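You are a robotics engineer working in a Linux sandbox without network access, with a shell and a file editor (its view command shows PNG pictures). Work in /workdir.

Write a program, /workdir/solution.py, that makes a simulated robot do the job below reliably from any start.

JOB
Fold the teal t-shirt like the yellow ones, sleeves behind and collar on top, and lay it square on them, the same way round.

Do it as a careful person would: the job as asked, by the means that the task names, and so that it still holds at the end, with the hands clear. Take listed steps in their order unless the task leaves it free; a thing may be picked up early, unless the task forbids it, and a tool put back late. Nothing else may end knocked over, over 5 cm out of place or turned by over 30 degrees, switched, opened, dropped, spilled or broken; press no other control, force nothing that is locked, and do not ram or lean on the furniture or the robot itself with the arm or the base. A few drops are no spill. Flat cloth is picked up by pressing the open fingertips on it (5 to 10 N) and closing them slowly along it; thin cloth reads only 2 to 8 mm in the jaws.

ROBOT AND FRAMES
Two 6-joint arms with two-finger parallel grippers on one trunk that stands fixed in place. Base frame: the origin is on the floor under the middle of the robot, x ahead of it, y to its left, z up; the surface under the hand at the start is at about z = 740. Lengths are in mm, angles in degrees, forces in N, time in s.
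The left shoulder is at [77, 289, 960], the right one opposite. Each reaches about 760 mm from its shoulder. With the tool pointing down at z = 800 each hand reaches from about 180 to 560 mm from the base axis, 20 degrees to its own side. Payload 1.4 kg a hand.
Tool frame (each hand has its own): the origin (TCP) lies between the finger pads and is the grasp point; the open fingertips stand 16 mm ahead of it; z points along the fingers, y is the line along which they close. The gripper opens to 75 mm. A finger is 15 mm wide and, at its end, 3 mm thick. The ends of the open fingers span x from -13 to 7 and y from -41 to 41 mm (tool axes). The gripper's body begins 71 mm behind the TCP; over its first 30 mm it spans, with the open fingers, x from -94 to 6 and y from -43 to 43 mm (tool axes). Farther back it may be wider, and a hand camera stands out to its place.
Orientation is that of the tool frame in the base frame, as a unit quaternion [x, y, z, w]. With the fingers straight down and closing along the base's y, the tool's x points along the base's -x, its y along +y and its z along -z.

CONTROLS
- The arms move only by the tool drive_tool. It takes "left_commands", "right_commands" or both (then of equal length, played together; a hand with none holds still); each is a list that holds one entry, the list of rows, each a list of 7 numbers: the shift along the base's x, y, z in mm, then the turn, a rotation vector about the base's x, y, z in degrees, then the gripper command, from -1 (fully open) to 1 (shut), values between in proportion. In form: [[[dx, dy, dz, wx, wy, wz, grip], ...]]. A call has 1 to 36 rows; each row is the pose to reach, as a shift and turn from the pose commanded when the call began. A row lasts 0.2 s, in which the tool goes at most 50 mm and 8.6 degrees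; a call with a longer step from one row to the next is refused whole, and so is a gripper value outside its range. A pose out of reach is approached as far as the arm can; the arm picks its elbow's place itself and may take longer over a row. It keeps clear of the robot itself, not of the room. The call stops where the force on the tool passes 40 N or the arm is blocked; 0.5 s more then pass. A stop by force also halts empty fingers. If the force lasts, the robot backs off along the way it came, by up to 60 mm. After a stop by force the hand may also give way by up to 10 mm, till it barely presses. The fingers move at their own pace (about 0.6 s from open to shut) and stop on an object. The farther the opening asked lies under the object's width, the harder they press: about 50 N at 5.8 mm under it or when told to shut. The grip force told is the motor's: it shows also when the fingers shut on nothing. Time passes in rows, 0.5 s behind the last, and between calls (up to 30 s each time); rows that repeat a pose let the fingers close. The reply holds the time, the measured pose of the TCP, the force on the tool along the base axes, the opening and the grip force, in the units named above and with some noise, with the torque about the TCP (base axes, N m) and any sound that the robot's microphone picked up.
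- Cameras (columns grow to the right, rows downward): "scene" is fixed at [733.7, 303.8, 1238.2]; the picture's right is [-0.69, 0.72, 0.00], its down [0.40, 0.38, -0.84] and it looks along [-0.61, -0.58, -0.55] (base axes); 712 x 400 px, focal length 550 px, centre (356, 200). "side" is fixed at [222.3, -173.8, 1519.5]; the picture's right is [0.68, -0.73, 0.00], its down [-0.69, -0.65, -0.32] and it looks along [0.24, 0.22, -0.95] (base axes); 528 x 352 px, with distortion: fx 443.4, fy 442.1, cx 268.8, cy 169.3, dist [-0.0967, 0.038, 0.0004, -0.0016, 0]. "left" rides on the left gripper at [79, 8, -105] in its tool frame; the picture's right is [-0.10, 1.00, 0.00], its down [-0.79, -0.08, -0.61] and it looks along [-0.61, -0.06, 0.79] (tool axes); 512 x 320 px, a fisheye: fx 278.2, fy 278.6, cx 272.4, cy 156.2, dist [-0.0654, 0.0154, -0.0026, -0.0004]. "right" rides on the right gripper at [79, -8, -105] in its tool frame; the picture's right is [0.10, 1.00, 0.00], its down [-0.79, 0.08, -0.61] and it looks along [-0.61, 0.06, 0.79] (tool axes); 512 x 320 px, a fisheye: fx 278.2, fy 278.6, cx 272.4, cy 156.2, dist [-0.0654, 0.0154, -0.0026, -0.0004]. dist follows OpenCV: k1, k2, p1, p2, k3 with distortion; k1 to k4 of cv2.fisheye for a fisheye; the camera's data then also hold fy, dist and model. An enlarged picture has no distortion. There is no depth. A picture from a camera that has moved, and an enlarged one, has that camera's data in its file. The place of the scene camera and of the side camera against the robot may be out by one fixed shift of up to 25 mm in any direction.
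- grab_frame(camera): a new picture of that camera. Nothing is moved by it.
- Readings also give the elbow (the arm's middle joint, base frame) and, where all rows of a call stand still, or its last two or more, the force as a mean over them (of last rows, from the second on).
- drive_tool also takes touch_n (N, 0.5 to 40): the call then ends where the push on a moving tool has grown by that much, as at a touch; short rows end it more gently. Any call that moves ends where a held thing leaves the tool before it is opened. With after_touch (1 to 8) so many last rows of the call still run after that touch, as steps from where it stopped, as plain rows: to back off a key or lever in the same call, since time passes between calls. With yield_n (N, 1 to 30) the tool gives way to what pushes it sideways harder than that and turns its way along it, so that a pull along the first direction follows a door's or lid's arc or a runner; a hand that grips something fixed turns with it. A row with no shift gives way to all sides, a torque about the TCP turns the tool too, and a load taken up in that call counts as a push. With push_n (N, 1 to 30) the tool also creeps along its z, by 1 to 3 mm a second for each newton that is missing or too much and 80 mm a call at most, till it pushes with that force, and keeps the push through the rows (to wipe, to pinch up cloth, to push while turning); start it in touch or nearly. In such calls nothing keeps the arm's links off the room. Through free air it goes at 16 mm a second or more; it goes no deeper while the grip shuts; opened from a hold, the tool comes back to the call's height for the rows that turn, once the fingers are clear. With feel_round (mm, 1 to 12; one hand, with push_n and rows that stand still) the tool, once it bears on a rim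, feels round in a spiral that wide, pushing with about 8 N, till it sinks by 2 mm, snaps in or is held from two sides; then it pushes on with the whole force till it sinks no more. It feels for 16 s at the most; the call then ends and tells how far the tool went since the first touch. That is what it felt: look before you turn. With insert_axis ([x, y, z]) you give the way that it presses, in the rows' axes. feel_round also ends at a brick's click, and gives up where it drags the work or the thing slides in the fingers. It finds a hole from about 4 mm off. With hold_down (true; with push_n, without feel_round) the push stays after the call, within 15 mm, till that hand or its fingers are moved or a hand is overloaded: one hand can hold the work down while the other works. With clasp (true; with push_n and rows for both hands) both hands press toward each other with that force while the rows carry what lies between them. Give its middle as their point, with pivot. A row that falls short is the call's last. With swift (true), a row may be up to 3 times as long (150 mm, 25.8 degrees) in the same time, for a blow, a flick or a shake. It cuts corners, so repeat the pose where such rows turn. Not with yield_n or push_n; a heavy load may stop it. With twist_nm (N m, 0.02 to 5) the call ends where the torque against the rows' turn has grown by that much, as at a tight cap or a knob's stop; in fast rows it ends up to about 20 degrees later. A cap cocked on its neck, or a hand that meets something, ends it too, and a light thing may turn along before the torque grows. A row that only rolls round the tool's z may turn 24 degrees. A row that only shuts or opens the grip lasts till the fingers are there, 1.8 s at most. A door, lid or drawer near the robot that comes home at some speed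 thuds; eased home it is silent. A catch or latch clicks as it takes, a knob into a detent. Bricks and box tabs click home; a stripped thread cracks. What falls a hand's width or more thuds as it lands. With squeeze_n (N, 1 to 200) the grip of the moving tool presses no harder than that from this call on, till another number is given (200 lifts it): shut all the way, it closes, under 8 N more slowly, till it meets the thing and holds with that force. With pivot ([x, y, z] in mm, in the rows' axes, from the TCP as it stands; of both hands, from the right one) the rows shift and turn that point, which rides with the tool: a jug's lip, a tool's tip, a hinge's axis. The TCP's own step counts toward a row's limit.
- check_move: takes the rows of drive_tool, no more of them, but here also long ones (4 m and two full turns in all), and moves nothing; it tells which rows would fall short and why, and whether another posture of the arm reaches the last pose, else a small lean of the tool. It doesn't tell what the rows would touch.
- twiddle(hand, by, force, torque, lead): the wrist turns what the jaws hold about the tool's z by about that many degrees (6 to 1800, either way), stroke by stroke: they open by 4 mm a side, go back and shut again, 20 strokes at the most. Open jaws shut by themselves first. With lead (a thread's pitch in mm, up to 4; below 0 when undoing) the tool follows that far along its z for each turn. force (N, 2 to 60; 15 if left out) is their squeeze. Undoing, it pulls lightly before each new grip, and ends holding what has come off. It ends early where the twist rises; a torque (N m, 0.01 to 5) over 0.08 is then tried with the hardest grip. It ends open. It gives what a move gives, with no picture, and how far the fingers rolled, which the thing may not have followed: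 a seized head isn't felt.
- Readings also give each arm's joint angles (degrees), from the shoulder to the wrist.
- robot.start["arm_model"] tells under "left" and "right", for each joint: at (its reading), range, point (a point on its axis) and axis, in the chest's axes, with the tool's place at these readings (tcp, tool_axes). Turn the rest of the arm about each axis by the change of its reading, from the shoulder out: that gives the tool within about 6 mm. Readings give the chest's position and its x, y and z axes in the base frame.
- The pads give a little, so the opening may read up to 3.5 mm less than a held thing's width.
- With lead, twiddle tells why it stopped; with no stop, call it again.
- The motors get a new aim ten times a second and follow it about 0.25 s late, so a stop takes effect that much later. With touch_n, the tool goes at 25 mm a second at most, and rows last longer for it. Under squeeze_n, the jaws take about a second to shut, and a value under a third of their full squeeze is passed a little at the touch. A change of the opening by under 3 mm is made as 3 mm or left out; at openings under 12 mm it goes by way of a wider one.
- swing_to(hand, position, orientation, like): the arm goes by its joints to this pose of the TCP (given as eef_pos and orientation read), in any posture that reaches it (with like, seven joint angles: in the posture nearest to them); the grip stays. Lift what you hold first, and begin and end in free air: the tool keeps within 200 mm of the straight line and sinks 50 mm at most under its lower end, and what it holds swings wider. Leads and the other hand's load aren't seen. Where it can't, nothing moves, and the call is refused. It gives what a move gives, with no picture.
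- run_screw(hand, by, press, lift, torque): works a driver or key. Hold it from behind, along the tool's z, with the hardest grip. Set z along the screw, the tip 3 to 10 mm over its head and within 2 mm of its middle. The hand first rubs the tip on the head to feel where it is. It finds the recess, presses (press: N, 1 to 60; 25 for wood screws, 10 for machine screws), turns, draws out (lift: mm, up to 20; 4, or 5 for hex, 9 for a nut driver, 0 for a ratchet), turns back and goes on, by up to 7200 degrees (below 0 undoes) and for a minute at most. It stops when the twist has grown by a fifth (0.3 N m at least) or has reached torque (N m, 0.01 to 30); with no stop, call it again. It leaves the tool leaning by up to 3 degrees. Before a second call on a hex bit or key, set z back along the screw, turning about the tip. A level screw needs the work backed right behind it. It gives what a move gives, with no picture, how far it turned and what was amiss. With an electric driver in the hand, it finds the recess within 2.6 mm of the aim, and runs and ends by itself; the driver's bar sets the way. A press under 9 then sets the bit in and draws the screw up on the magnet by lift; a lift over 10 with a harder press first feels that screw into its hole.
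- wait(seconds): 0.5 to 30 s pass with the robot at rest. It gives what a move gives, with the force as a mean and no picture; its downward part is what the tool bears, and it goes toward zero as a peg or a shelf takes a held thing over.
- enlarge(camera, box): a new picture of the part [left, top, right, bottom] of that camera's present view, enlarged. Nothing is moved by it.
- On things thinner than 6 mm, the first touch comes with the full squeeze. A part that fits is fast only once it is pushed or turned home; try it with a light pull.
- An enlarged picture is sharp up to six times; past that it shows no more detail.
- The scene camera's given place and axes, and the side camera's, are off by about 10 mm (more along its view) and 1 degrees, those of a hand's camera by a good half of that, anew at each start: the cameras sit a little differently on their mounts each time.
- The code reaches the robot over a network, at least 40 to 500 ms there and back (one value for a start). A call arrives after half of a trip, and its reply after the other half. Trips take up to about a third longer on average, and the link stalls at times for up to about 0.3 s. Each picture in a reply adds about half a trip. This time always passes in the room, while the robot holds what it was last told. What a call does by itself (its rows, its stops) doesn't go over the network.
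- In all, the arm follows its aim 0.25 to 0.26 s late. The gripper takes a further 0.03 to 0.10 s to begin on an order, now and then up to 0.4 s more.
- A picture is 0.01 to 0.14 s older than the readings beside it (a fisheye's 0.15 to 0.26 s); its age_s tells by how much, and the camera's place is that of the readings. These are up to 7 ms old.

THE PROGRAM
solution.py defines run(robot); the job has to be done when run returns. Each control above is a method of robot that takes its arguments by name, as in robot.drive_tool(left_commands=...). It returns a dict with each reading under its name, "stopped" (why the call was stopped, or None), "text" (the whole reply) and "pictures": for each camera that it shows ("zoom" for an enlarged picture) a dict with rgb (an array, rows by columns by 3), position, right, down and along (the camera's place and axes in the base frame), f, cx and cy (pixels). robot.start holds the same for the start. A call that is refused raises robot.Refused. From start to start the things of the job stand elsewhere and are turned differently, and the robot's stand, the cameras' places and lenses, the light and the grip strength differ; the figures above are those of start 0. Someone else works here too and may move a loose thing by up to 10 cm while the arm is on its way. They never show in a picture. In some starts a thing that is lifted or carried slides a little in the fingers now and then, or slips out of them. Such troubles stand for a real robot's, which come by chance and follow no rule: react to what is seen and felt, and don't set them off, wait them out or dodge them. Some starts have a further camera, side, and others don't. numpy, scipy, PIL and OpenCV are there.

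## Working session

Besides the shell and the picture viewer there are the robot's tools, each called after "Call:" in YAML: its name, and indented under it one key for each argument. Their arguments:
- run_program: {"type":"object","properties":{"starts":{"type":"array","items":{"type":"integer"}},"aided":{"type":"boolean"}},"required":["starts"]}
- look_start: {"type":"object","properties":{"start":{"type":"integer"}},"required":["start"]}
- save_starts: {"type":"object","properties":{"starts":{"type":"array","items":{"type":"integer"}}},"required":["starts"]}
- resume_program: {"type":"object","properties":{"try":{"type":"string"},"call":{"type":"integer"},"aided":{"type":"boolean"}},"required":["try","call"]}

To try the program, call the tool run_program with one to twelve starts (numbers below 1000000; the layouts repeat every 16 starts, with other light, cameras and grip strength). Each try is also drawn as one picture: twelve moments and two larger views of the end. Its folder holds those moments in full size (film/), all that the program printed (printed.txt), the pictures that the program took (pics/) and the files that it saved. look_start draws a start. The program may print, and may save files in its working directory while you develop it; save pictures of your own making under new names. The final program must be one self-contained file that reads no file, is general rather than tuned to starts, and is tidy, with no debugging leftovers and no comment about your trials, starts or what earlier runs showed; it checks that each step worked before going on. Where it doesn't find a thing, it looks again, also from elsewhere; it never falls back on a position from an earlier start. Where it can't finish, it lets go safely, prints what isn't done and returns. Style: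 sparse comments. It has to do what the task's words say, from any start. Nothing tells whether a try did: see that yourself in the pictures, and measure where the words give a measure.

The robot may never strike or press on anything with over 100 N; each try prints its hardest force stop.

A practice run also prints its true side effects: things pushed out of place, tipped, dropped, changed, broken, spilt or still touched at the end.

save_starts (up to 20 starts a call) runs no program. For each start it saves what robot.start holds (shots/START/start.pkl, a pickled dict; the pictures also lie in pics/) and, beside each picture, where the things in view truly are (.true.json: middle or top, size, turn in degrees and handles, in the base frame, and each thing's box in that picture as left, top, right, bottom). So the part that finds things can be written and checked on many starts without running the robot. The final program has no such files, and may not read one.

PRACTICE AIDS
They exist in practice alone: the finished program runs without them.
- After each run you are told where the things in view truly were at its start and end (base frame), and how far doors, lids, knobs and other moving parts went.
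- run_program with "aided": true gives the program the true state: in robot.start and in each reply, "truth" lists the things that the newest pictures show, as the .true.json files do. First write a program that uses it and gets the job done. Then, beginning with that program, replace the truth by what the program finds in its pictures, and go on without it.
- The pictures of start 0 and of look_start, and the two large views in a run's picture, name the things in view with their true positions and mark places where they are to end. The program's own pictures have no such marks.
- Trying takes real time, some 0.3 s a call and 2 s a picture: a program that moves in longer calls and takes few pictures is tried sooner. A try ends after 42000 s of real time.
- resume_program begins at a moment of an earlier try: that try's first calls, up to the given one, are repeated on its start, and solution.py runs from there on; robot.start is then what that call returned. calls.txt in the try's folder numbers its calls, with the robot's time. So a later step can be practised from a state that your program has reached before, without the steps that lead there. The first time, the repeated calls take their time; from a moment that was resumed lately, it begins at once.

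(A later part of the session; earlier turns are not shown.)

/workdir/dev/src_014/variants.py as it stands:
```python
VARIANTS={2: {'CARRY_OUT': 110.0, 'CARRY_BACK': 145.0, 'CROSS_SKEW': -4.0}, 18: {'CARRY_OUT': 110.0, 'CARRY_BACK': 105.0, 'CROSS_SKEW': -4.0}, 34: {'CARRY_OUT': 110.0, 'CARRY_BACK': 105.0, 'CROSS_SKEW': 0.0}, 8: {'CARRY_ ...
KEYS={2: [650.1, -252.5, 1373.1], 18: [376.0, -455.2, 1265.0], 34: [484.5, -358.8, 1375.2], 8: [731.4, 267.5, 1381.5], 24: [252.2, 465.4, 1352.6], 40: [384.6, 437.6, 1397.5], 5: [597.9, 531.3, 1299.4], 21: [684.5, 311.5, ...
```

```bash
cd /workdir/dev; cat src/b_find.py src/z_dev.py src/variants.py; cat mkvar.py ed.py build.sh
```

```text
def robust_fit(misses, start, scales, prior):
    """Least squares in which points that miss by more than a shrinking scale count less and less."""
    x = np.array(start, float)
    for scale in scales:
        weight = 1 / np.sqrt(1 + (misses(x) / scale) ** 2)
        x = least_squares(lambda y: np.r_[weight * misses(y), prior(y)], x, x_scale='jac', max_nfev=5).x
    return x


def border(views, colour, heights, most):
    """The outline of a colour against the table, as seen at each height."""
    rays = [view.outline(colour, most) for view in views]
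    return [np.vstack([view.ground(r, height) for view, r in zip(views, rays)]) for height in heights]


class Shirt:
    """The teal shirt on the table. edges: how far its left and right side lie from the middle line."""

    STATIONS = [0, 220, 430]
    OPEN = 300.0

    def __init__(self, frame, edges=((OPEN,) * 3,) * 2, match=0.0):
        self.frame, self.edges, self.match = frame, np.array(edges, float), match

    def outline(self):
        left, right = (np.interp(SHIRT[:, 0], self.STATIONS, side) for side in self.edges)
        return np.c_[SHIRT[:, 0], np.clip(SHIRT[:, 1], -right, left)]

    def middle(self):
        """The frame in the middle of the shirt as it lies, along it."""
        if self.edges.max() > 200:
            return self.frame.moved(MIDDLE)
        slope, off = np.polyfit(np.array(self.STATIONS) - MIDDLE, (self.edges[0] - self.edges[1]) / 2, 1)
        return self.frame.moved(MIDDLE, off, np.degrees(np.arctan(slope)))

    def put(self, middle):
        return Shirt(middle.moved(-MIDDLE), self.edges)

    def seen(self, views, scales=(40, 12, 4)):
        points, = border(views, 'teal', [3 if self.edges.min() > 200 else 6], 100)
        if len(points) < 30:
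            return Shirt(self.frame, self.edges)

        def shirt(x):
            return Shirt(Frame(*x[:3]), x[3:].reshape(2, 3))

        def misses(x):
            return distance(Frame(*x[:3]).local(points), shirt(x).outline())

        start = np.r_[self.frame.place, self.frame.yaw, self.edges.ravel()]
        x = robust_fit(misses, start, scales, lambda x: (x - start) * np.r_[0.1, 0.1, 0.4, [0.4] * 6])
        found = shirt(x)
        found.match = np.mean(abs(misses(x)) < 9)
        return found

    def guesses(self, views):
        points, = border(views, 'teal', [3], 100)
        return [self.put(frame) for frame in all_headings(points, 135)]


class Pile:
    """The yellow shirts: the top one's frame, and the offsets from it of the lower one and of a teal one on top."""

    def __init__(self, frame, lower=(0, 0, 0), upper=None, match=0.0):
        self.frame, self.lower, self.upper, self.match = frame, lower, upper, match

    def middle(self):
        return self.frame

    def put(self, middle):
        return Pile(middle, self.lower, self.upper)

    def fitted(self, views, pile_at, start, firmness, scales):
        loaded = pile_at(start).upper is not None
        layers = border(views, 'stack' if loaded else 'yellow', [12, 12 + LAYER] + [2.6 * LAYER] * loaded, 80)
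        if len(layers[0]) < 30:
            return pile_at(start)

        def misses(x):
            pile = pile_at(x)
            return np.min([distance(pile.frame.moved(*offset).local(points), FOLDED)
                           for offset, points in zip([pile.lower, (0, 0, 0), pile.upper], layers)], axis=0)

        x = robust_fit(misses, start, scales, lambda x: (x - start) * firmness)
        found = pile_at(x)
        found.match = np.mean(abs(misses(x)) < (15 if loaded else 6))
        return found

    def seen(self, views, scales=(40, 12, 4)):
        start = np.r_[self.frame.place, self.frame.yaw, self.lower]
        firmness = [0.1, 0.1, 0.2] + ([1, 1, 3] if self.upper is None else [30] * 3)
        return self.fitted(views, lambda x: Pile(Frame(*x[:3]), x[3:], self.upper), start, firmness, scales)

    def with_shirt(self, views):
        """The pile with the teal shirt as it is seen to lie on it."""
        return self.fitted(views, lambda x: Pile(self.frame, self.lower, x), np.zeros(3), [0.5, 0.5, 1.5], (40, 12))

    def guesses(self, views):
        points, = border(views, 'yellow' if self.upper is None else 'stack', [LAYER], 80)
        return [self.put(frame) for frame in all_headings(points, 45)]


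def all_headings(points, most):
    if len(points) < 30:
        return []
    centre = np.percentile(points, [5, 95], axis=0).mean(0)
    return [Frame(*centre, yaw) for yaw in range(-most, most + 1, 45)]


def best_match(thing, views):
    """The thing wherever it fits best, whatever its place was."""
    return max([guess.seen(views, (60, 25, 10, 4)) for guess in thing.guesses(views)] + [thing.put(thing.middle())],
               key=lambda found: found.match)


def calibrate(arms, views, shirt):
    """Fits the faults of both arms and the open shirt's place to its outline in all views."""
    rays = [view.outline('teal', 60) for view in views]

    def misses(x):
        for arm, fault in zip(arms, x[3:].reshape(2, -1)):
            arm.fault = fault * Arm.SPREAD
        for view in views:
            view.place()
        points = np.vstack([view.ground(r, 3) for view, r in zip(views, rays)])
        return distance(Frame(*x[:3]).local(points), SHIRT)

    start = np.r_[shirt.frame.place, shirt.frame.yaw, np.concatenate([arm.fault / Arm.SPREAD for arm in arms])]
    x = robust_fit(misses, start, (40, 15, 6, 2.5, 2), lambda x: 2.5 * x[3:])
    return Shirt(Frame(*x[:3]), match=np.mean(abs(misses(x)) < 4))




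import sys, json, time, pickle, traceback
class Spy:
    def __init__(s, robot):
        s.r=robot; s.start=robot.start; s.Refused=robot.Refused; s.n=0; s.t0=time.time(); s.teal=None; s.pile={}; s.job=None; s.dry=type(robot).__name__=='Fake'; s.eat(robot.start); s.qs={}
    def eat(s,r):
        for t in r.get('truth',[]):
            if 'teal' in t['name']: s.teal=t
            if 'yellow' in t['name']: s.pile[int(t['centre'][2]>760)]=(*t['centre'][:2],t['yaw']+90)
    def grab_frame(s,camera):
        r=s.r.grab_frame(camera=camera); s.n+=1; s.eat(r); return r
    def drive_tool(s,**kw):
        r=s.r.drive_tool(**kw); s.n+=1; H=s.job.hands; H.reading=r
        f=sys._getframe(2); names=[]
        while f and len(names)<3:
            if f.f_code.co_name not in('go','<lambda>','wrapped','pose_for_picture'): names.append(f.f_code.co_name)
            f=f.f_back
        rows=len(next(iter(kw.values()))[0])
        o=f"[{s.n}] {'<'.join(names[:2])} rows={rows} t={r['t']} real={time.time()-s.t0:.0f}"
        for h in HANDS:
            if h+'_commands' in kw: o+=f" | {h[0]} {H.tip(h).round().astype(int).tolist()} e={(H.tip(h)-H.goal(h).tip).round().astype(int).tolist()} F={np.round(r[h+'_contact_force']).astype(int).tolist()} w={r[h+'_gripper_width']}"
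        extra=[k+(': '+str(r[k]) if 'reach' not in k else '') for k in r if k not in s.start and 'joints allow' not in k and 'mean force' not in k and k!='truth']+[l for l in r.get('text','').split('\n') if l.split(':')[0] not in r]
        print(o,r['stopped'] or '',' '.join(extra)[:600],flush=True); return r
    def swing_to(s,**kw):
        r=s.r.swing_to(**kw); s.n+=1; print(f'[{s.n}] swing',kw['hand']); return r
    def truth(s):
        t=s.teal or {}
        print('      TRUTH',json.dumps({k:v for k,v in t.items() if k not in('box','name','corners')}).replace('.0','').replace(' ',''),'pile',s.pile.get(1),s.pile.get(0),flush=True)
def show(x):
    if isinstance(x,Shirt): m=x.middle(); return f'shirt hem={x.frame.place.round()} yaw={x.frame.yaw:.1f} mid={m.place.round()} {m.yaw:.1f} edges={x.edges.round().astype(int).tolist()} match={x.match:.2f}'
    return f'pile {x.frame.place.round()} {x.frame.yaw:.1f} lower={np.round(x.lower)} upper={None if x.upper is None else np.round(x.upper)} match={x.match:.2f}'
def wrap(cls,name,after):
    f=getattr(cls,name)
    def wrapped(*a,**k):
        r=f(*a,**k); after(r,*a); return r
    setattr(cls,name,wrapped)
LAYOUTS=[(394,-444),(423,-389),(411,-293),(341,-395),(332,-368),(523,-301),(352,-383),(306,-248),(423,-310),(359,-445),(322,-283),(359,-427),(399,-347),(381,-324),(354,-378),(356,-334)]
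_run=run
def run(robot):
    spy=Spy(robot); VIEWS=[]
    if not spy.dry: sys.stdout=open('log.txt','w')
    K=min(KEYS,key=lambda k:np.linalg.norm(np.array(KEYS[k])-robot.start['pictures']['scene']['position'])); v=VARIANTS.get(K,{}); globals().update(v); print('start',K,round(np.linalg.norm(np.array(KEYS[K])-robot.start['pictures']['scene']['position']),1),v)
    init=Job.__init__
    def i2(s,r): spy.job=s; init(s,r)
    Job.__init__=i2
    wrap(Hands,'views',lambda r,*a:VIEWS.extend((spy.n-len(r)+1+i,'left' if v.arm is spy.job.hands.arms['left'] else 'right',v.q,{k:(cv2.imencode('.png',np.asarray(x))[1] if k=='rgb' else x) for k,x in v.picture.items()}) for i,v in enumerate(r)))
    wrap(Job,'find',lambda r,*a:(print('   FOUND',a[2],show(r)),spy.truth()))
    wrap(Job,'survey',lambda r,j:(print('   SURVEY',show(j.shirt),show(j.pile),[a.fault.round(1).tolist() for a in j.hands.arms.values()]),spy.truth()))
    for c in(Shirt,Pile): wrap(c,'seen',lambda r,*a:print('      hover',show(r)) if a[2:]==((12,4),) else None)
    wrap(Pile,'with_shirt',lambda r,*a:print('   STACK',show(r)))
    p0=Job.push
    def push(s,way,**k): print('   PUSH',way,{a:round(b) for a,b in k.items()}); return p0(s,way,**k)
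    Job.push=push
    for n in SNAP: wrap(Job,n,lambda r,*a:None if spy.dry else (spy.grab_frame('scene'),spy.grab_frame('right'),print('      scene pic',spy.n),spy.truth()))
    try: _run(spy)
    except Exception: traceback.print_exc(file=sys.stdout)
    if not spy.dry:
        for c in('scene','right'): spy.grab_frame(c)
        spy.truth(); pickle.dump((robot.start['arm_model'],robot.start['chest position'],{h:a.fault for h,a in spy.job.hands.arms.items()},VIEWS),open('views.pkl','wb'))
    sys.stdout.flush()
SNAP=['fold','check_stack']
VARIANTS={18: {'G': 1}, 0: {'G': 1}, 7: {'G': 1}, 12: {'G': 1}, 5: {'G': 2, 'RISE': [(0.18, 0.17), (0.42, 0.46)]}, 3: {'G': 2, 'RISE': [(0.18, 0.17), (0.42, 0.46)]}, 10: {'G': 2, 'RISE': [(0.18, 0.17), (0.42, 0.46)]}, 15: {'G': 2, 'RISE': [(0.18, 0.17), (0.42, 0.46)]}, 34: {'G': 3, 'NEAR_FOLD': (88.0, 102.0), 'FAR_FOLD': (88.0, 102.0)}, 9: {'G': 3, 'NEAR_FOLD': (88.0, 102.0), 'FAR_FOLD': (88.0, 102.0)}, 4: {'G': 3, 'NEAR_FOLD': (88.0, 102.0), 'FAR_FOLD': (88.0, 102.0)}, 13: {'G': 3, 'NEAR_FOLD': (88.0, 102.0), 'FAR_FOLD': (88.0, 102.0)}}
KEYS={18: [376.0, -455.2, 1265.0], 0: [733.7, 303.8, 1238.2], 7: [334.4, -463.1, 1222.3], 12: [132.6, 510.0, 1255.1], 5: [597.9, 531.3, 1299.4], 3: [478.2, -469.8, 1306.6], 10: [695.3, 505.0, 1687.7], 15: [268.3, -390.1, 1335.0], 34: [484.5, -358.8, 1375.2], 9: [539.2, 347.8, 1334.2], 4: [329.3, -519.6, 1283.8], 13: [305.0, 520.6, 1318.0]}
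import pickle,numpy as np
def write(V):
    K={k:np.round(pickle.load(open(f'/workdir/shots/{k}/start.pkl','rb'))['pictures']['scene']['position'],1).tolist() for k in V}
    open('/workdir/dev/src/variants.py','w').write(f'VARIANTS={V!r}\nKEYS={K!r}\n')
def sub(p,*pairs):
    p='/workdir/dev/'+p; s=open(p).read()
    for a,b in pairs:
        assert s.count(a)==1,(p,a,s.count(a))
        s=s.replace(a,b)
    open(p,'w').write(s)
def between(p,a,b,new):
    p='/workdir/dev/'+p; s=open(p).read(); i=s.index(a); j=s.index(b,i) if b else len(s)
    open(p,'w').write(s[:i]+new+s[j:])
#!/bin/sh
cd /workdir/dev/src
if [ "$1" = final ]; then cat a_base.py b_find.py c_move.py d_job.py > /workdir/solution.py
else cat a_base.py b_find.py c_move.py d_job.py z_dev.py variants.py > /workdir/solution.py; fi
```

```bash
cd /workdir/dev; cat t_s2.py t_h.py t_sc.py t_b.py t_g.py; ls /workdir; ls /workdir/* -d; ls /workdir/tries 2>/dev/null | tail -30
```

```text
from ana import *
import re,json
tag=sys.argv[1]; ims=[]
R=np.array([[-114.5,-94.5],[114.5,-94.5],[114.5,94.5],[-114.5,94.5]])
def rect(v,F,z,k=1.25,half=(150,135)):
    U,W=np.meshgrid(np.arange(half[0],-half[0],-1/k),np.arange(half[1],-half[1],-1/k),indexing='ij'); P=np.c_[F.world(np.c_[U.ravel(),W.ravel()]),np.full(U.size,z)]
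    px=pixels(v,P).astype(np.float32).reshape(*U.shape,2); return cv2.remap(cv2.cvtColor(np.asarray(v.picture['rgb']),cv2.COLOR_RGB2BGR),px[...,0],px[...,1],cv2.INTER_LINEAR)
if __name__=='__main__':
  for s in sys.argv[2:]:
    run=f'{tag}_start{s}'; L=open(f'/workdir/runs/{run}/log.txt').read().split('\n')
    k=[i for i,l in enumerate(L) if 'STACK' in l]
    if not k: continue
    i=k[-1]; n=int(re.match(r'\[(\d+)\]',[l for l in L[:i] if l.startswith('[')][-1])[1]); T=[l for l in L[i:] if 'TRUTH' in l][0]
    t=json.loads(T[T.index('{'):T.rindex('}')+1]); F=m.Frame(*eval(re.search(r'pile (\([^)]*\))',T)[1])); est=re.search(r'pile \[\s*(\S+)\s+(\S+?)\s*\] (\S+)',L[i])
    loc=lambda p:F.local(np.array(p,float)).round().astype(int).tolist()
    print(s,re.sub('[A-Z_:\x27 ]','',L[0][L[0].index('{'):]),'pile',F.place,F.yaw,'est',loc([est[1],est[2]]),round(float(est[3])-F.yaw),'centre',loc(t['centre']),'neck',loc(t['neck']),t['neck'][2],'corners',[loc(c) for c in t['own_corners']],'top',t['top_z'],L[i][L[i].index('upper'):])
    arms,V=load(run); a,b=[rect(V[n+j],F,790) for j in(1,2)]; w=a.shape[1]//2; im=np.hstack([a[:,:w],b[:,w:]])
    draw(im,R,(0,150,0,135),1.25); cv2.putText(im,s+' '+re.sub('[A-Z_:\x27]','',L[0][L[0].index('{'):])[1:-1],(4,16),0,0.5,(0,0,255),1); ims.append(im)
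  sheet(ims,4)
import sys,glob,re,cv2,numpy as np
from ana import sheet
ims=[]
for s in sys.argv[3:]:
    d=f'/workdir/runs/{sys.argv[1]}_start{s}'; sc=sorted(glob.glob(d+'/pics/*_scene.png')); R=sorted(glob.glob(d+'/pics/*_right.png'))
    for w in map(int,sys.argv[2].split(',')):
        n=int(sc[w].split('/')[-1][:3]); f=[r for r in R if int(r.split('/')[-1][:3])>=n][0]
        im=cv2.imread(f)[40:320,60:460].copy(); cv2.putText(im,f'{s} {w}',(4,16),0,0.6,(0,0,255),2); ims.append(im)
sheet(ims,4)
"""Crops of the scene pictures around the teal shirt: t_sc.py tag which(index among scene pics) starts"""
import sys,glob,json,re,numpy as np,cv2
from ana import sheet
tag=sys.argv[1]; ims=[]
for s in sys.argv[3:]:
    fs=sorted(glob.glob(f'/workdir/runs/{tag}_start{s}/pics/*_scene.png')); L=open(f'/workdir/runs/{tag}_start{s}/log.txt').read().split('\n')
    T=[json.loads((t:=L[i+1])[t.index('{'):t.rindex('}')+1]) for i,l in enumerate(L) if 'scene pic' in l]; t=[l for l in L if 'TRUTH' in l][-1]; T=[None]+T+[json.loads(t[t.index('{'):t.rindex('}')+1])]
    for w in map(int,sys.argv[2].split(',')):
        c=json.load(open(fs[w][:-3]+'json')); d=np.array(T[w]['centre'])-c['position']; z=d@c['along']; x,y=c['cx']+c['f']*(d@c['right'])/z,c['cy']+c['f']*(d@c['down'])/z
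        k=z/c['f']*(0.75 if T[w]['top_z']>840 else 1.05); M=np.array([[k,0,195-k*x],[0,k,150-k*y]]); im=cv2.warpAffine(cv2.imread(fs[w]),M,(390,300),flags=cv2.INTER_CUBIC)
        cv2.putText(im,f'{s} #{w}',(4,16),0,0.6,(0,0,255),2); ims.append(im)
sheet(ims,4)
from ana import *
import re
tag=sys.argv[1]; key=sys.argv[2]; ims=[]
for s in sys.argv[3:]:
    run=f'{tag}_start{s}'; L=open(f'/workdir/runs/{run}/log.txt').read().split('\n')
    k=[i for i,l in enumerate(L) if 'FOUND' in l and key in l]
    if not k: continue
    i=k[-1]; n=int(re.match(r'\[(\d+)\]',L[i-1]).group(1)); x,y,yaw=map(float,re.search(r'mid=\[\s*(\S+)\s+(\S+?)\s*\] (\S+)',L[i]).groups())
    arms,V=load(run); print(s,L[0],L[i][L[i].index('mid'):])
    wide=300 if 'one side' in key or 'open' in key else 140
    box=(x-wide,x+wide,y-270,y+270) if yaw>45 else (x-270,x+270,y-wide,y+wide); S=0.95 if wide<200 else 0.7
    a,b=[top(V[n+j],748,box,S) for j in(1,2)]; w=a.shape[1]//2
    im=np.hstack([a[:,:w],b[:,w:]]); F=m.Frame(x,y,yaw)
    draw(im,F.world(np.array([[-229,-92],[229,-92],[229,92],[-229,92.]])),box,S); cv2.putText(im,s,(4,16),0,0.6,(0,0,255),2); ims.append(im)
sheet(ims,max(1,1600//ims[0].shape[1]))
"""Truth of the shirt at each stage in the frame of the found shirt, shifted so that the neck is at (436,0)."""
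from ana import *
import re,json
for run in sorted(glob.glob('/workdir/runs/'+sys.argv[1]+'_start*')) if len(sys.argv)<3 else [f'/workdir/runs/{sys.argv[1]}_start{s}' for s in sys.argv[2:]]:
    L=open(run+'/log.txt').read().split('\n'); o=run.split('start')[1].ljust(3)
    for key in('one side','both sides','narrowed'):
        k=[i for i,l in enumerate(L) if 'FOUND' in l and key in l]
        if not k: continue
        i=k[-1]; T=L[i+1]; t=json.loads(T[T.index('{'):T.rindex('}')+1]); yaw=float(re.search(r'yaw=(\S+)',L[i])[1]); hem=re.search(r'hem=\[\s*(\S+)\s+(\S+?)\s*\]',L[i])
        H=m.Frame(float(hem[1]),float(hem[2]),yaw); F=m.Frame(*t['neck'][:2],yaw).moved(-436); c=np.array(t['own_corners'],float); l=F.local(c).round().astype(int)
        e=eval(re.search(r'edges=(\[\[.*\]\])',L[i])[1]); dn=H.local(np.array(t['neck'],float))[1]
        o+=f" | dn{dn:3.0f} L{e[0][0]:3d},{e[0][1]:3d},{e[0][2]:3d}"+(f" R{e[1][0]:3d},{e[1][1]:3d},{e[1][2]:3d}" if e[1][0]<200 else '')+f" hem{l[0,1]:4d},{l[1,1]:4d} slL{l[3,0]:4d},{l[3,1]:4d},{c[3,2]-740:2.0f}"+(f" slR{l[2,0]:4d},{l[2,1]:4d},{c[2,2]-740:2.0f}" if e[1][0]<200 else '')+f" z{t['top_z']-740}"
    print(o)
dev
pics
runs
shots
solution.py
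start0
/workdir/dev
/workdir/pics
/workdir/runs
/workdir/shots
/workdir/solution.py
/workdir/start0
```

```bash
cd /workdir/dev; cat ana.py dry2.py t_util.py
```

```text
"""Load a try's views.pkl with the present code."""
import sys,pickle,glob,importlib.util,numpy as np,cv2
def code():
    src=''.join(open(f'/workdir/dev/src/{n}.py').read() for n in('a_base','b_find','c_move','d_job'))
    import types; m=types.ModuleType('m'); exec(compile(src,'m','exec'),m.__dict__); return m
m=code()
def load(run):
    d=pickle.load(open(f'/workdir/runs/{run}/views.pkl','rb')); model,chest,faults,V=d[:4]
    arms={h:m.Arm(model[h],np.array(chest)) for h in m.HANDS}
    for h in arms: arms[h].fault=faults[h]
    views={}
    for n,h,q,p in V:
        p=dict(p); p['rgb']=cv2.imdecode(p['rgb'],1); views[n]=m.View(p,arms[h],q); views[n].hand=h
    return arms,views
def pixels(v,P):
    c=(P-v.at)@v.axes; r=np.linalg.norm(c[:,:2],axis=1)+1e-9; a=np.arctan2(r,c[:,2])
    px=c[:,:2]/r[:,None]*np.interp(a,v.angles,v.radii)[:,None]*v.focal+v.centre; px[a>1.29]=-99; return px
def dense(poly,n=8):
    return np.vstack([np.linspace(a,b,n,endpoint=False) for a,b in zip(poly,np.roll(poly,-1,0))])
def overlay(v,polys=(),colours=('teal','yellow'),label=''):
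    im=cv2.cvtColor(np.asarray(v.picture['rgb']),cv2.COLOR_RGB2BGR).copy()
    for c in colours:
        r=v.outline(c,400)
        if len(r):
            for x,y in pixels(v,v.at+100*r@v.axes.T): cv2.circle(im,(int(round(x)),int(round(y))),1,(0,0,255),-1)
    for poly,z in polys:
        d=dense(poly); 
        for x,y in pixels(v,np.c_[d,np.full(len(d),z)]): cv2.circle(im,(int(round(x)),int(round(y))),1,(255,255,255),-1)
    cv2.putText(im,label,(4,16),0,0.55,(0,0,255),2); return im
def top(v,z,box,s=1.5):
    x0,x1,y0,y1=box; X,Y=np.meshgrid(np.arange(x1,x0,-1/s),np.arange(y1,y0,-1/s),indexing='ij')
    px=pixels(v,np.c_[X.ravel(),Y.ravel(),np.full(X.size,z)]).astype(np.float32).reshape(*X.shape,2)
    return cv2.remap(cv2.cvtColor(np.asarray(v.picture['rgb']),cv2.COLOR_RGB2BGR),px[...,0],px[...,1],cv2.INTER_LINEAR)
def draw(im,poly,box,s=1.5,col=(255,255,255)):
    cv2.polylines(im,[np.int32(np.round(np.c_[(box[3]-poly[:,1])*s,(box[1]-poly[:,0])*s]))],True,col,1); return im
def sheet(ims,cols,out='/tmp/m.png'):
    h=max(i.shape[0] for i in ims); w=max(i.shape[1] for i in ims)
    ims=[cv2.copyMakeBorder(i,0,h-i.shape[0]+2,0,w-i.shape[1]+2,cv2.BORDER_CONSTANT) for i in ims]
    while len(ims)%cols: ims.append(ims[0]*0)
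    cv2.imwrite(out,np.vstack([np.hstack(ims[i:i+cols]) for i in range(0,len(ims),cols)]))
"""Kinematic dry run with perfect perception: reach, arm-arm gap, plate gap."""
import sys, importlib.util, numpy as np
from dry import Fake
for i in sys.argv[1:]:
    sp=importlib.util.spec_from_file_location('sol','/workdir/solution.py'); m=importlib.util.module_from_spec(sp); sp.loader.exec_module(m)
    f=Fake(int(i)); d0=f.drive_tool
    def drive(**kw):
        r=d0(**kw)
        for h in m.HANDS: r[h+'_joint angles']=np.insert(f.q[h],2,0).tolist()
        return r
    f.drive_tool=drive
    T=[t for t in f.start['truth'] if 'teal' in t['name']][0]; P=[t for t in f.start['truth'] if 'yellow' in t['name'] and t['centre'][2]>760][0]
    def ok(s,*a):
        r=s.put(s.middle()); r.match=1; return r
    m.Pile.with_shirt=ok; m.Shirt.seen=ok; m.Pile.seen=ok; m.Hands.views=lambda s,h=0:[]
    m.calibrate=lambda a,v,s:s
    m.best_match=lambda t,v:m.Shirt(m.Frame(T['own_corners'][1][0],T['centre'][1],0),match=1) if isinstance(t,m.Shirt) else m.Pile(m.Frame(*P['centre'][:2],P['yaw']+90),match=1)
    print('=== start',i); m.run(f); print('total',f.st['t'])
import sys,time,pickle; sys.path.insert(0,'src')
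from a_base import *
from cal2 import loadrec
np.set_printoptions(suppress=True,linewidth=200,precision=1)
def load(s):
    rec=loadrec(s); st=rec[0][1]; fl,F,S,P=pickle.load(open('/tmp/faults.pkl','rb'))[s]
    arms=[Arm(st['arm_model'][h],np.array([0,0,960.])) for h in HANDS]
    for a,f in zip(arms,fl): a.fault=f
    V=[[View(r['pictures'][h],a,np.array(r[h+'_joint angles'])[Arm.JOINTS]) for tag,r in rec if tag in('start',h)] for h,a in zip(HANDS,arms)]
    return V,Frame(*F),[Frame(*P[i]) for i in(0,1)]
def pixels(v,pts):
    d=(pts-v.at)@v.axes; r=np.linalg.norm(d[...,:2],axis=-1)+1e-9
    return v.centre+v.focal*d[...,:2]*(np.interp(np.arctan2(r,d[...,2]),v.angles,v.radii,right=9)/r)[...,None]
def rect(v,F,h,u0,u1,v0,v1,k=2):
    U,W=np.meshgrid(np.arange(u0,u1,1/k),np.arange(v1,v0,-1/k)); P=np.concatenate([F.world(np.stack([U,W],-1)),np.full(U.shape+(1,),TABLE+h)],-1)
    px=pixels(v,P).astype(np.float32); return cv2.remap(np.asarray(v.picture['rgb']),px[...,0],px[...,1],cv2.INTER_CUBIC)
def draw(im,poly,u0,v1,k=2,col=(255,0,0),closed=True):
    cv2.polylines(im,[np.int32(np.c_[(poly[:,0]-u0)*k,(v1-poly[:,1])*k]*16)],closed,col,1,cv2.LINE_AA,4)
def sheet(ims,cols,f):
    ims=ims+[ims[0]*0]*(-len(ims)%cols); cv2.imwrite(f,np.vstack([np.hstack(ims[i:i+cols]) for i in range(0,len(ims),cols)])[...,::-1])
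```

```bash
cd /workdir/dev; ls ../runs | tail -30; OMP_NUM_THREADS=1 python3 t_s2.py 014 0 1 2 3 4 5 6 7 8 9 10 11 12 13 14 15 2>&1 | tail -20; ls ../runs | grep 014
```

```text
012_start3
012_start4
012_start5
012_start7
012_start8
012_start9
014_start12
014_start14
014_start15
014_start18
014_start2
014_start21
014_start24
014_start34
014_start40
014_start5
014_start6
014_start8
015_start0
015_start10
015_start12
015_start13
015_start15
015_start18
015_start3
015_start34
015_start4
015_start5
015_start7
015_start9
Traceback (most recent call last):
  File "/workdir/dev/t_s2.py", line 10, in <module>
    run=f'{tag}_start{s}'; L=open(f'/workdir/runs/{run}/log.txt').read().split('\n')
                             ~~~~^^^^^^^^^^^^^^^^^^^^^^^^^^^^^^^^
FileNotFoundError: [Errno 2] No such file or directory: '/workdir/runs/014_start0/log.txt'
014_start12
014_start14
014_start15
014_start18
014_start2
014_start21
014_start24
014_start34
014_start40
014_start5
014_start6
014_start8
```

```bash
cd /workdir/dev; OMP_NUM_THREADS=1 python3 t_s2.py 014 12 14 15 18 2 21 24 34 40 5 6 8 2>&1 | tail -20; cp /tmp/m.png /tmp/m14.png;  OMP_NUM_THREADS=1 python3 t_s2.py 015 0 10 12 13 15 18 3 34 4 5 7 9; cp /tmp/m.png /tmp/m15.png
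```

```text
12 {110.0,105.0,-4.0} pile [ 408. -125.] -1.0 est [4, -2] 1 centre [1, 2] neck [114, -14] 789 corners [[102, 27], [100, -25], [34, 55], [27, -3]] top 815 upper=[ 8. -2. -2.] match=0.89
14 {95.0,125.0,-4.0} pile [ 380. -128.] -5.0 est [0, 0] 2 centre [-8, -7] neck [103, -16] 787 corners [[96, 12], [81, -32], [29, 31], [30, -30]] top 820 upper=[  5. -11.  -5.] match=0.97
15 {110.0,125.0,-7.0} pile [ 364. -116.] -1.0 est [-1, -4] 2 centre [-6, -2] neck [104, 12] 791 corners [[103, 19], [87, -47], [29, 43], [28, -7]] top 816 upper=[-1.  2. -0.] match=1.00
18 {110.0,105.0,-4.0} pile [ 406. -111.] 4.0 est [-1, -1] 2 centre [-1, -2] neck [118, -7] 778 corners [[93, 9], [81, -28], [41, 17], [23, 30]] top 817 upper=[ 8. -0. -2.] match=0.99
2 {110.0,145.0,-4.0} pile [ 403. -110.] 5.0 est [-1, -3] 1 centre [-7, 1] neck [111, 0] 783 corners [[93, 36], [80, -37], [39, 60], [27, 7]] top 813 upper=[ 8.  1. -1.] match=1.00
21 {110.0,105.0,-7.0} pile [450. -79.] 21.0 est [0, -3] 2 centre [1, -1] neck [119, -8] 778 corners [[87, 35], [84, -44], [53, 58], [59, -13]] top 812 upper=[ 7. -2. -2.] match=0.97
24 {110.0,105.0,-4.0} pile [ 426. -115.] 2.0 est [-3, -3] 2 centre [-1, -2] neck [118, 7] 780 corners [[104, 41], [65, -38], [43, 54], [41, -37]] top 812 upper=[10.  0.  1.] match=0.99
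34 {110.0,105.0,0.0} pile [ 404. -117.] 4.0 est [-1, -1] 2 centre [0, -5] neck [117, -25] 781 corners [[85, 97], [85, -44], [51, 42], [21, -33]] top 816 upper=[ 6. -5. -2.] match=0.83
40 {95.0,125.0,-7.0} pile [ 431. -114.] 0.0 est [-2, -2] 1 centre [1, -4] neck [118, 16] 785 corners [[111, 11], [71, -58], [54, 48], [36, -46]] top 811 upper=[10. -1.  1.] match=0.97
5 {110.0,145.0,-4.0} pile [459. -85.] 20.0 est [0, -3] 2 centre [0, 8] neck [117, 11] 778 corners [[87, 27], [83, -35], [43, 28], [36, 31]] top 817 upper=[ 3.  5. -0.] match=0.96
6 {110.0,145.0,-4.0} pile [ 388. -121.] -7.0 est [-2, 0] 2 centre [-8, -2] neck [103, -11] 789 corners [[93, 19], [89, -22], [47, 46], [34, -41]] top 813 upper=[ 5. -2. -3.] match=0.92
8 {110.0,145.0,0.0} pile [ 444. -121.] -4.0 est [-1, 0] 1 centre [-7, -1] neck [112, -17] 783 corners [[80, 32], [74, -28], [47, 41], [31, -50]] top 816 upper=[ 9. -5. -4.] match=0.97
0 {1} pile [ 383. -147.] 4.0 est [0, -2] 1 centre [1, -2] neck [114, 3] 783 corners [[108, 45], [83, -38], [54, 36], [42, -39]] top 818 upper=[ 9.  2. -0.] match=0.81
10 {2,[(0.18,0.17),(0.42,0.46)]} pile [ 354. -112.] -10.0 est [1, 0] 2 centre [-3, -1] neck [108, -16] 786 corners [[92, 59], [97, -43], [48, 36], [51, -19]] top 819 upper=[10. -4. -2.] match=0.67
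12 {1} pile [ 413. -117.] -2.0 est [0, -2] 2 centre [1, 2] neck [110, -15] 789 corners [[100, 44], [104, -24], [46, 62], [43, -43]] top 819 upper=[ 8. -1. -1.] match=0.83
13 {3,(88.0,102.0),(88.0,102.0)} pile [ 369. -120.] 5.0 est [0, -3] 2 centre [-4, -6] neck [108, -19] 786 corners [[95, 50], [89, -27], [52, 37], [32, -32]] top 817 upper=[ 7. -0. -1.] match=0.81
15 {2,[(0.18,0.17),(0.42,0.46)]} pile [ 362. -114.] -1.0 est [-2, -5] 2 centre [-4, -9] neck [106, -8] 787 corners [[103, 31], [88, -40], [59, 26], [31, -54]] top 814 upper=[ 0. -4. -2.] match=0.98
18 {1} pile [ 407. -114.] 4.0 est [-1, -2] 1 centre [-1, -11] neck [117, -14] 780 corners [[91, 21], [78, -54], [67, 20], [39, -44]] top 809 upper=[11. -4. -3.] match=0.84
3 {2,[(0.18,0.17),(0.42,0.46)]} pile [ 366. -118.] -4.0 est [-2, -2] 2 centre [-10, -7] neck [97, -22] 793 corners [[100, 42], [94, -37], [56, 25], [25, -19]] top 823 upper=[ 1. -3. -2.] match=0.79
34 {3,(88.0,102.0),(88.0,102.0)} pile [ 404. -104.] 4.0 est [-1, -1] 1 centre [1, -8] neck [116, -18] 781 corners [[97, 57], [84, -62], [66, 25], [52, 2]] top 815 upper=[ 9. -3. -1.] match=0.56
4 {3,(88.0,102.0),(88.0,102.0)} pile [ 367. -123.] -7.0 est [2, 0] 1 centre [-3, 0] neck [111, -10] 783 corners [[86, 34], [82, -34], [60, 28], [54, -15]] top 817 upper=[ 9. -0. -2.] match=0.74
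5 {2,[(0.18,0.17),(0.42,0.46)]} pile [454. -84.] 19.0 est [2, -4] 1 centre [4, 1] neck [121, -10] 774 corners [[86, 38], [84, -29], [63, 52], [62, -28]] top 813 upper=[ 5. -1. -1.] match=0.89
7 {1} pile [ 339. -107.] -13.0 est [-1, 0] 1 centre [-6, -10] neck [105, -33] 783 corners [[82, 50], [79, -40], [65, 7], [46, -34]] top 823 upper=[ 3. -4. -3.] match=0.70
9 {3,(88.0,102.0),(88.0,102.0)} pile [ 378. -151.] -2.0 est [-1, -1] 0 centre [-7, -3] neck [106, -15] 785 corners [[88, 48], [86, -37], [48, 28], [43, -9]] top 816 upper=[ 9.  0. -1.] match=0.71
```

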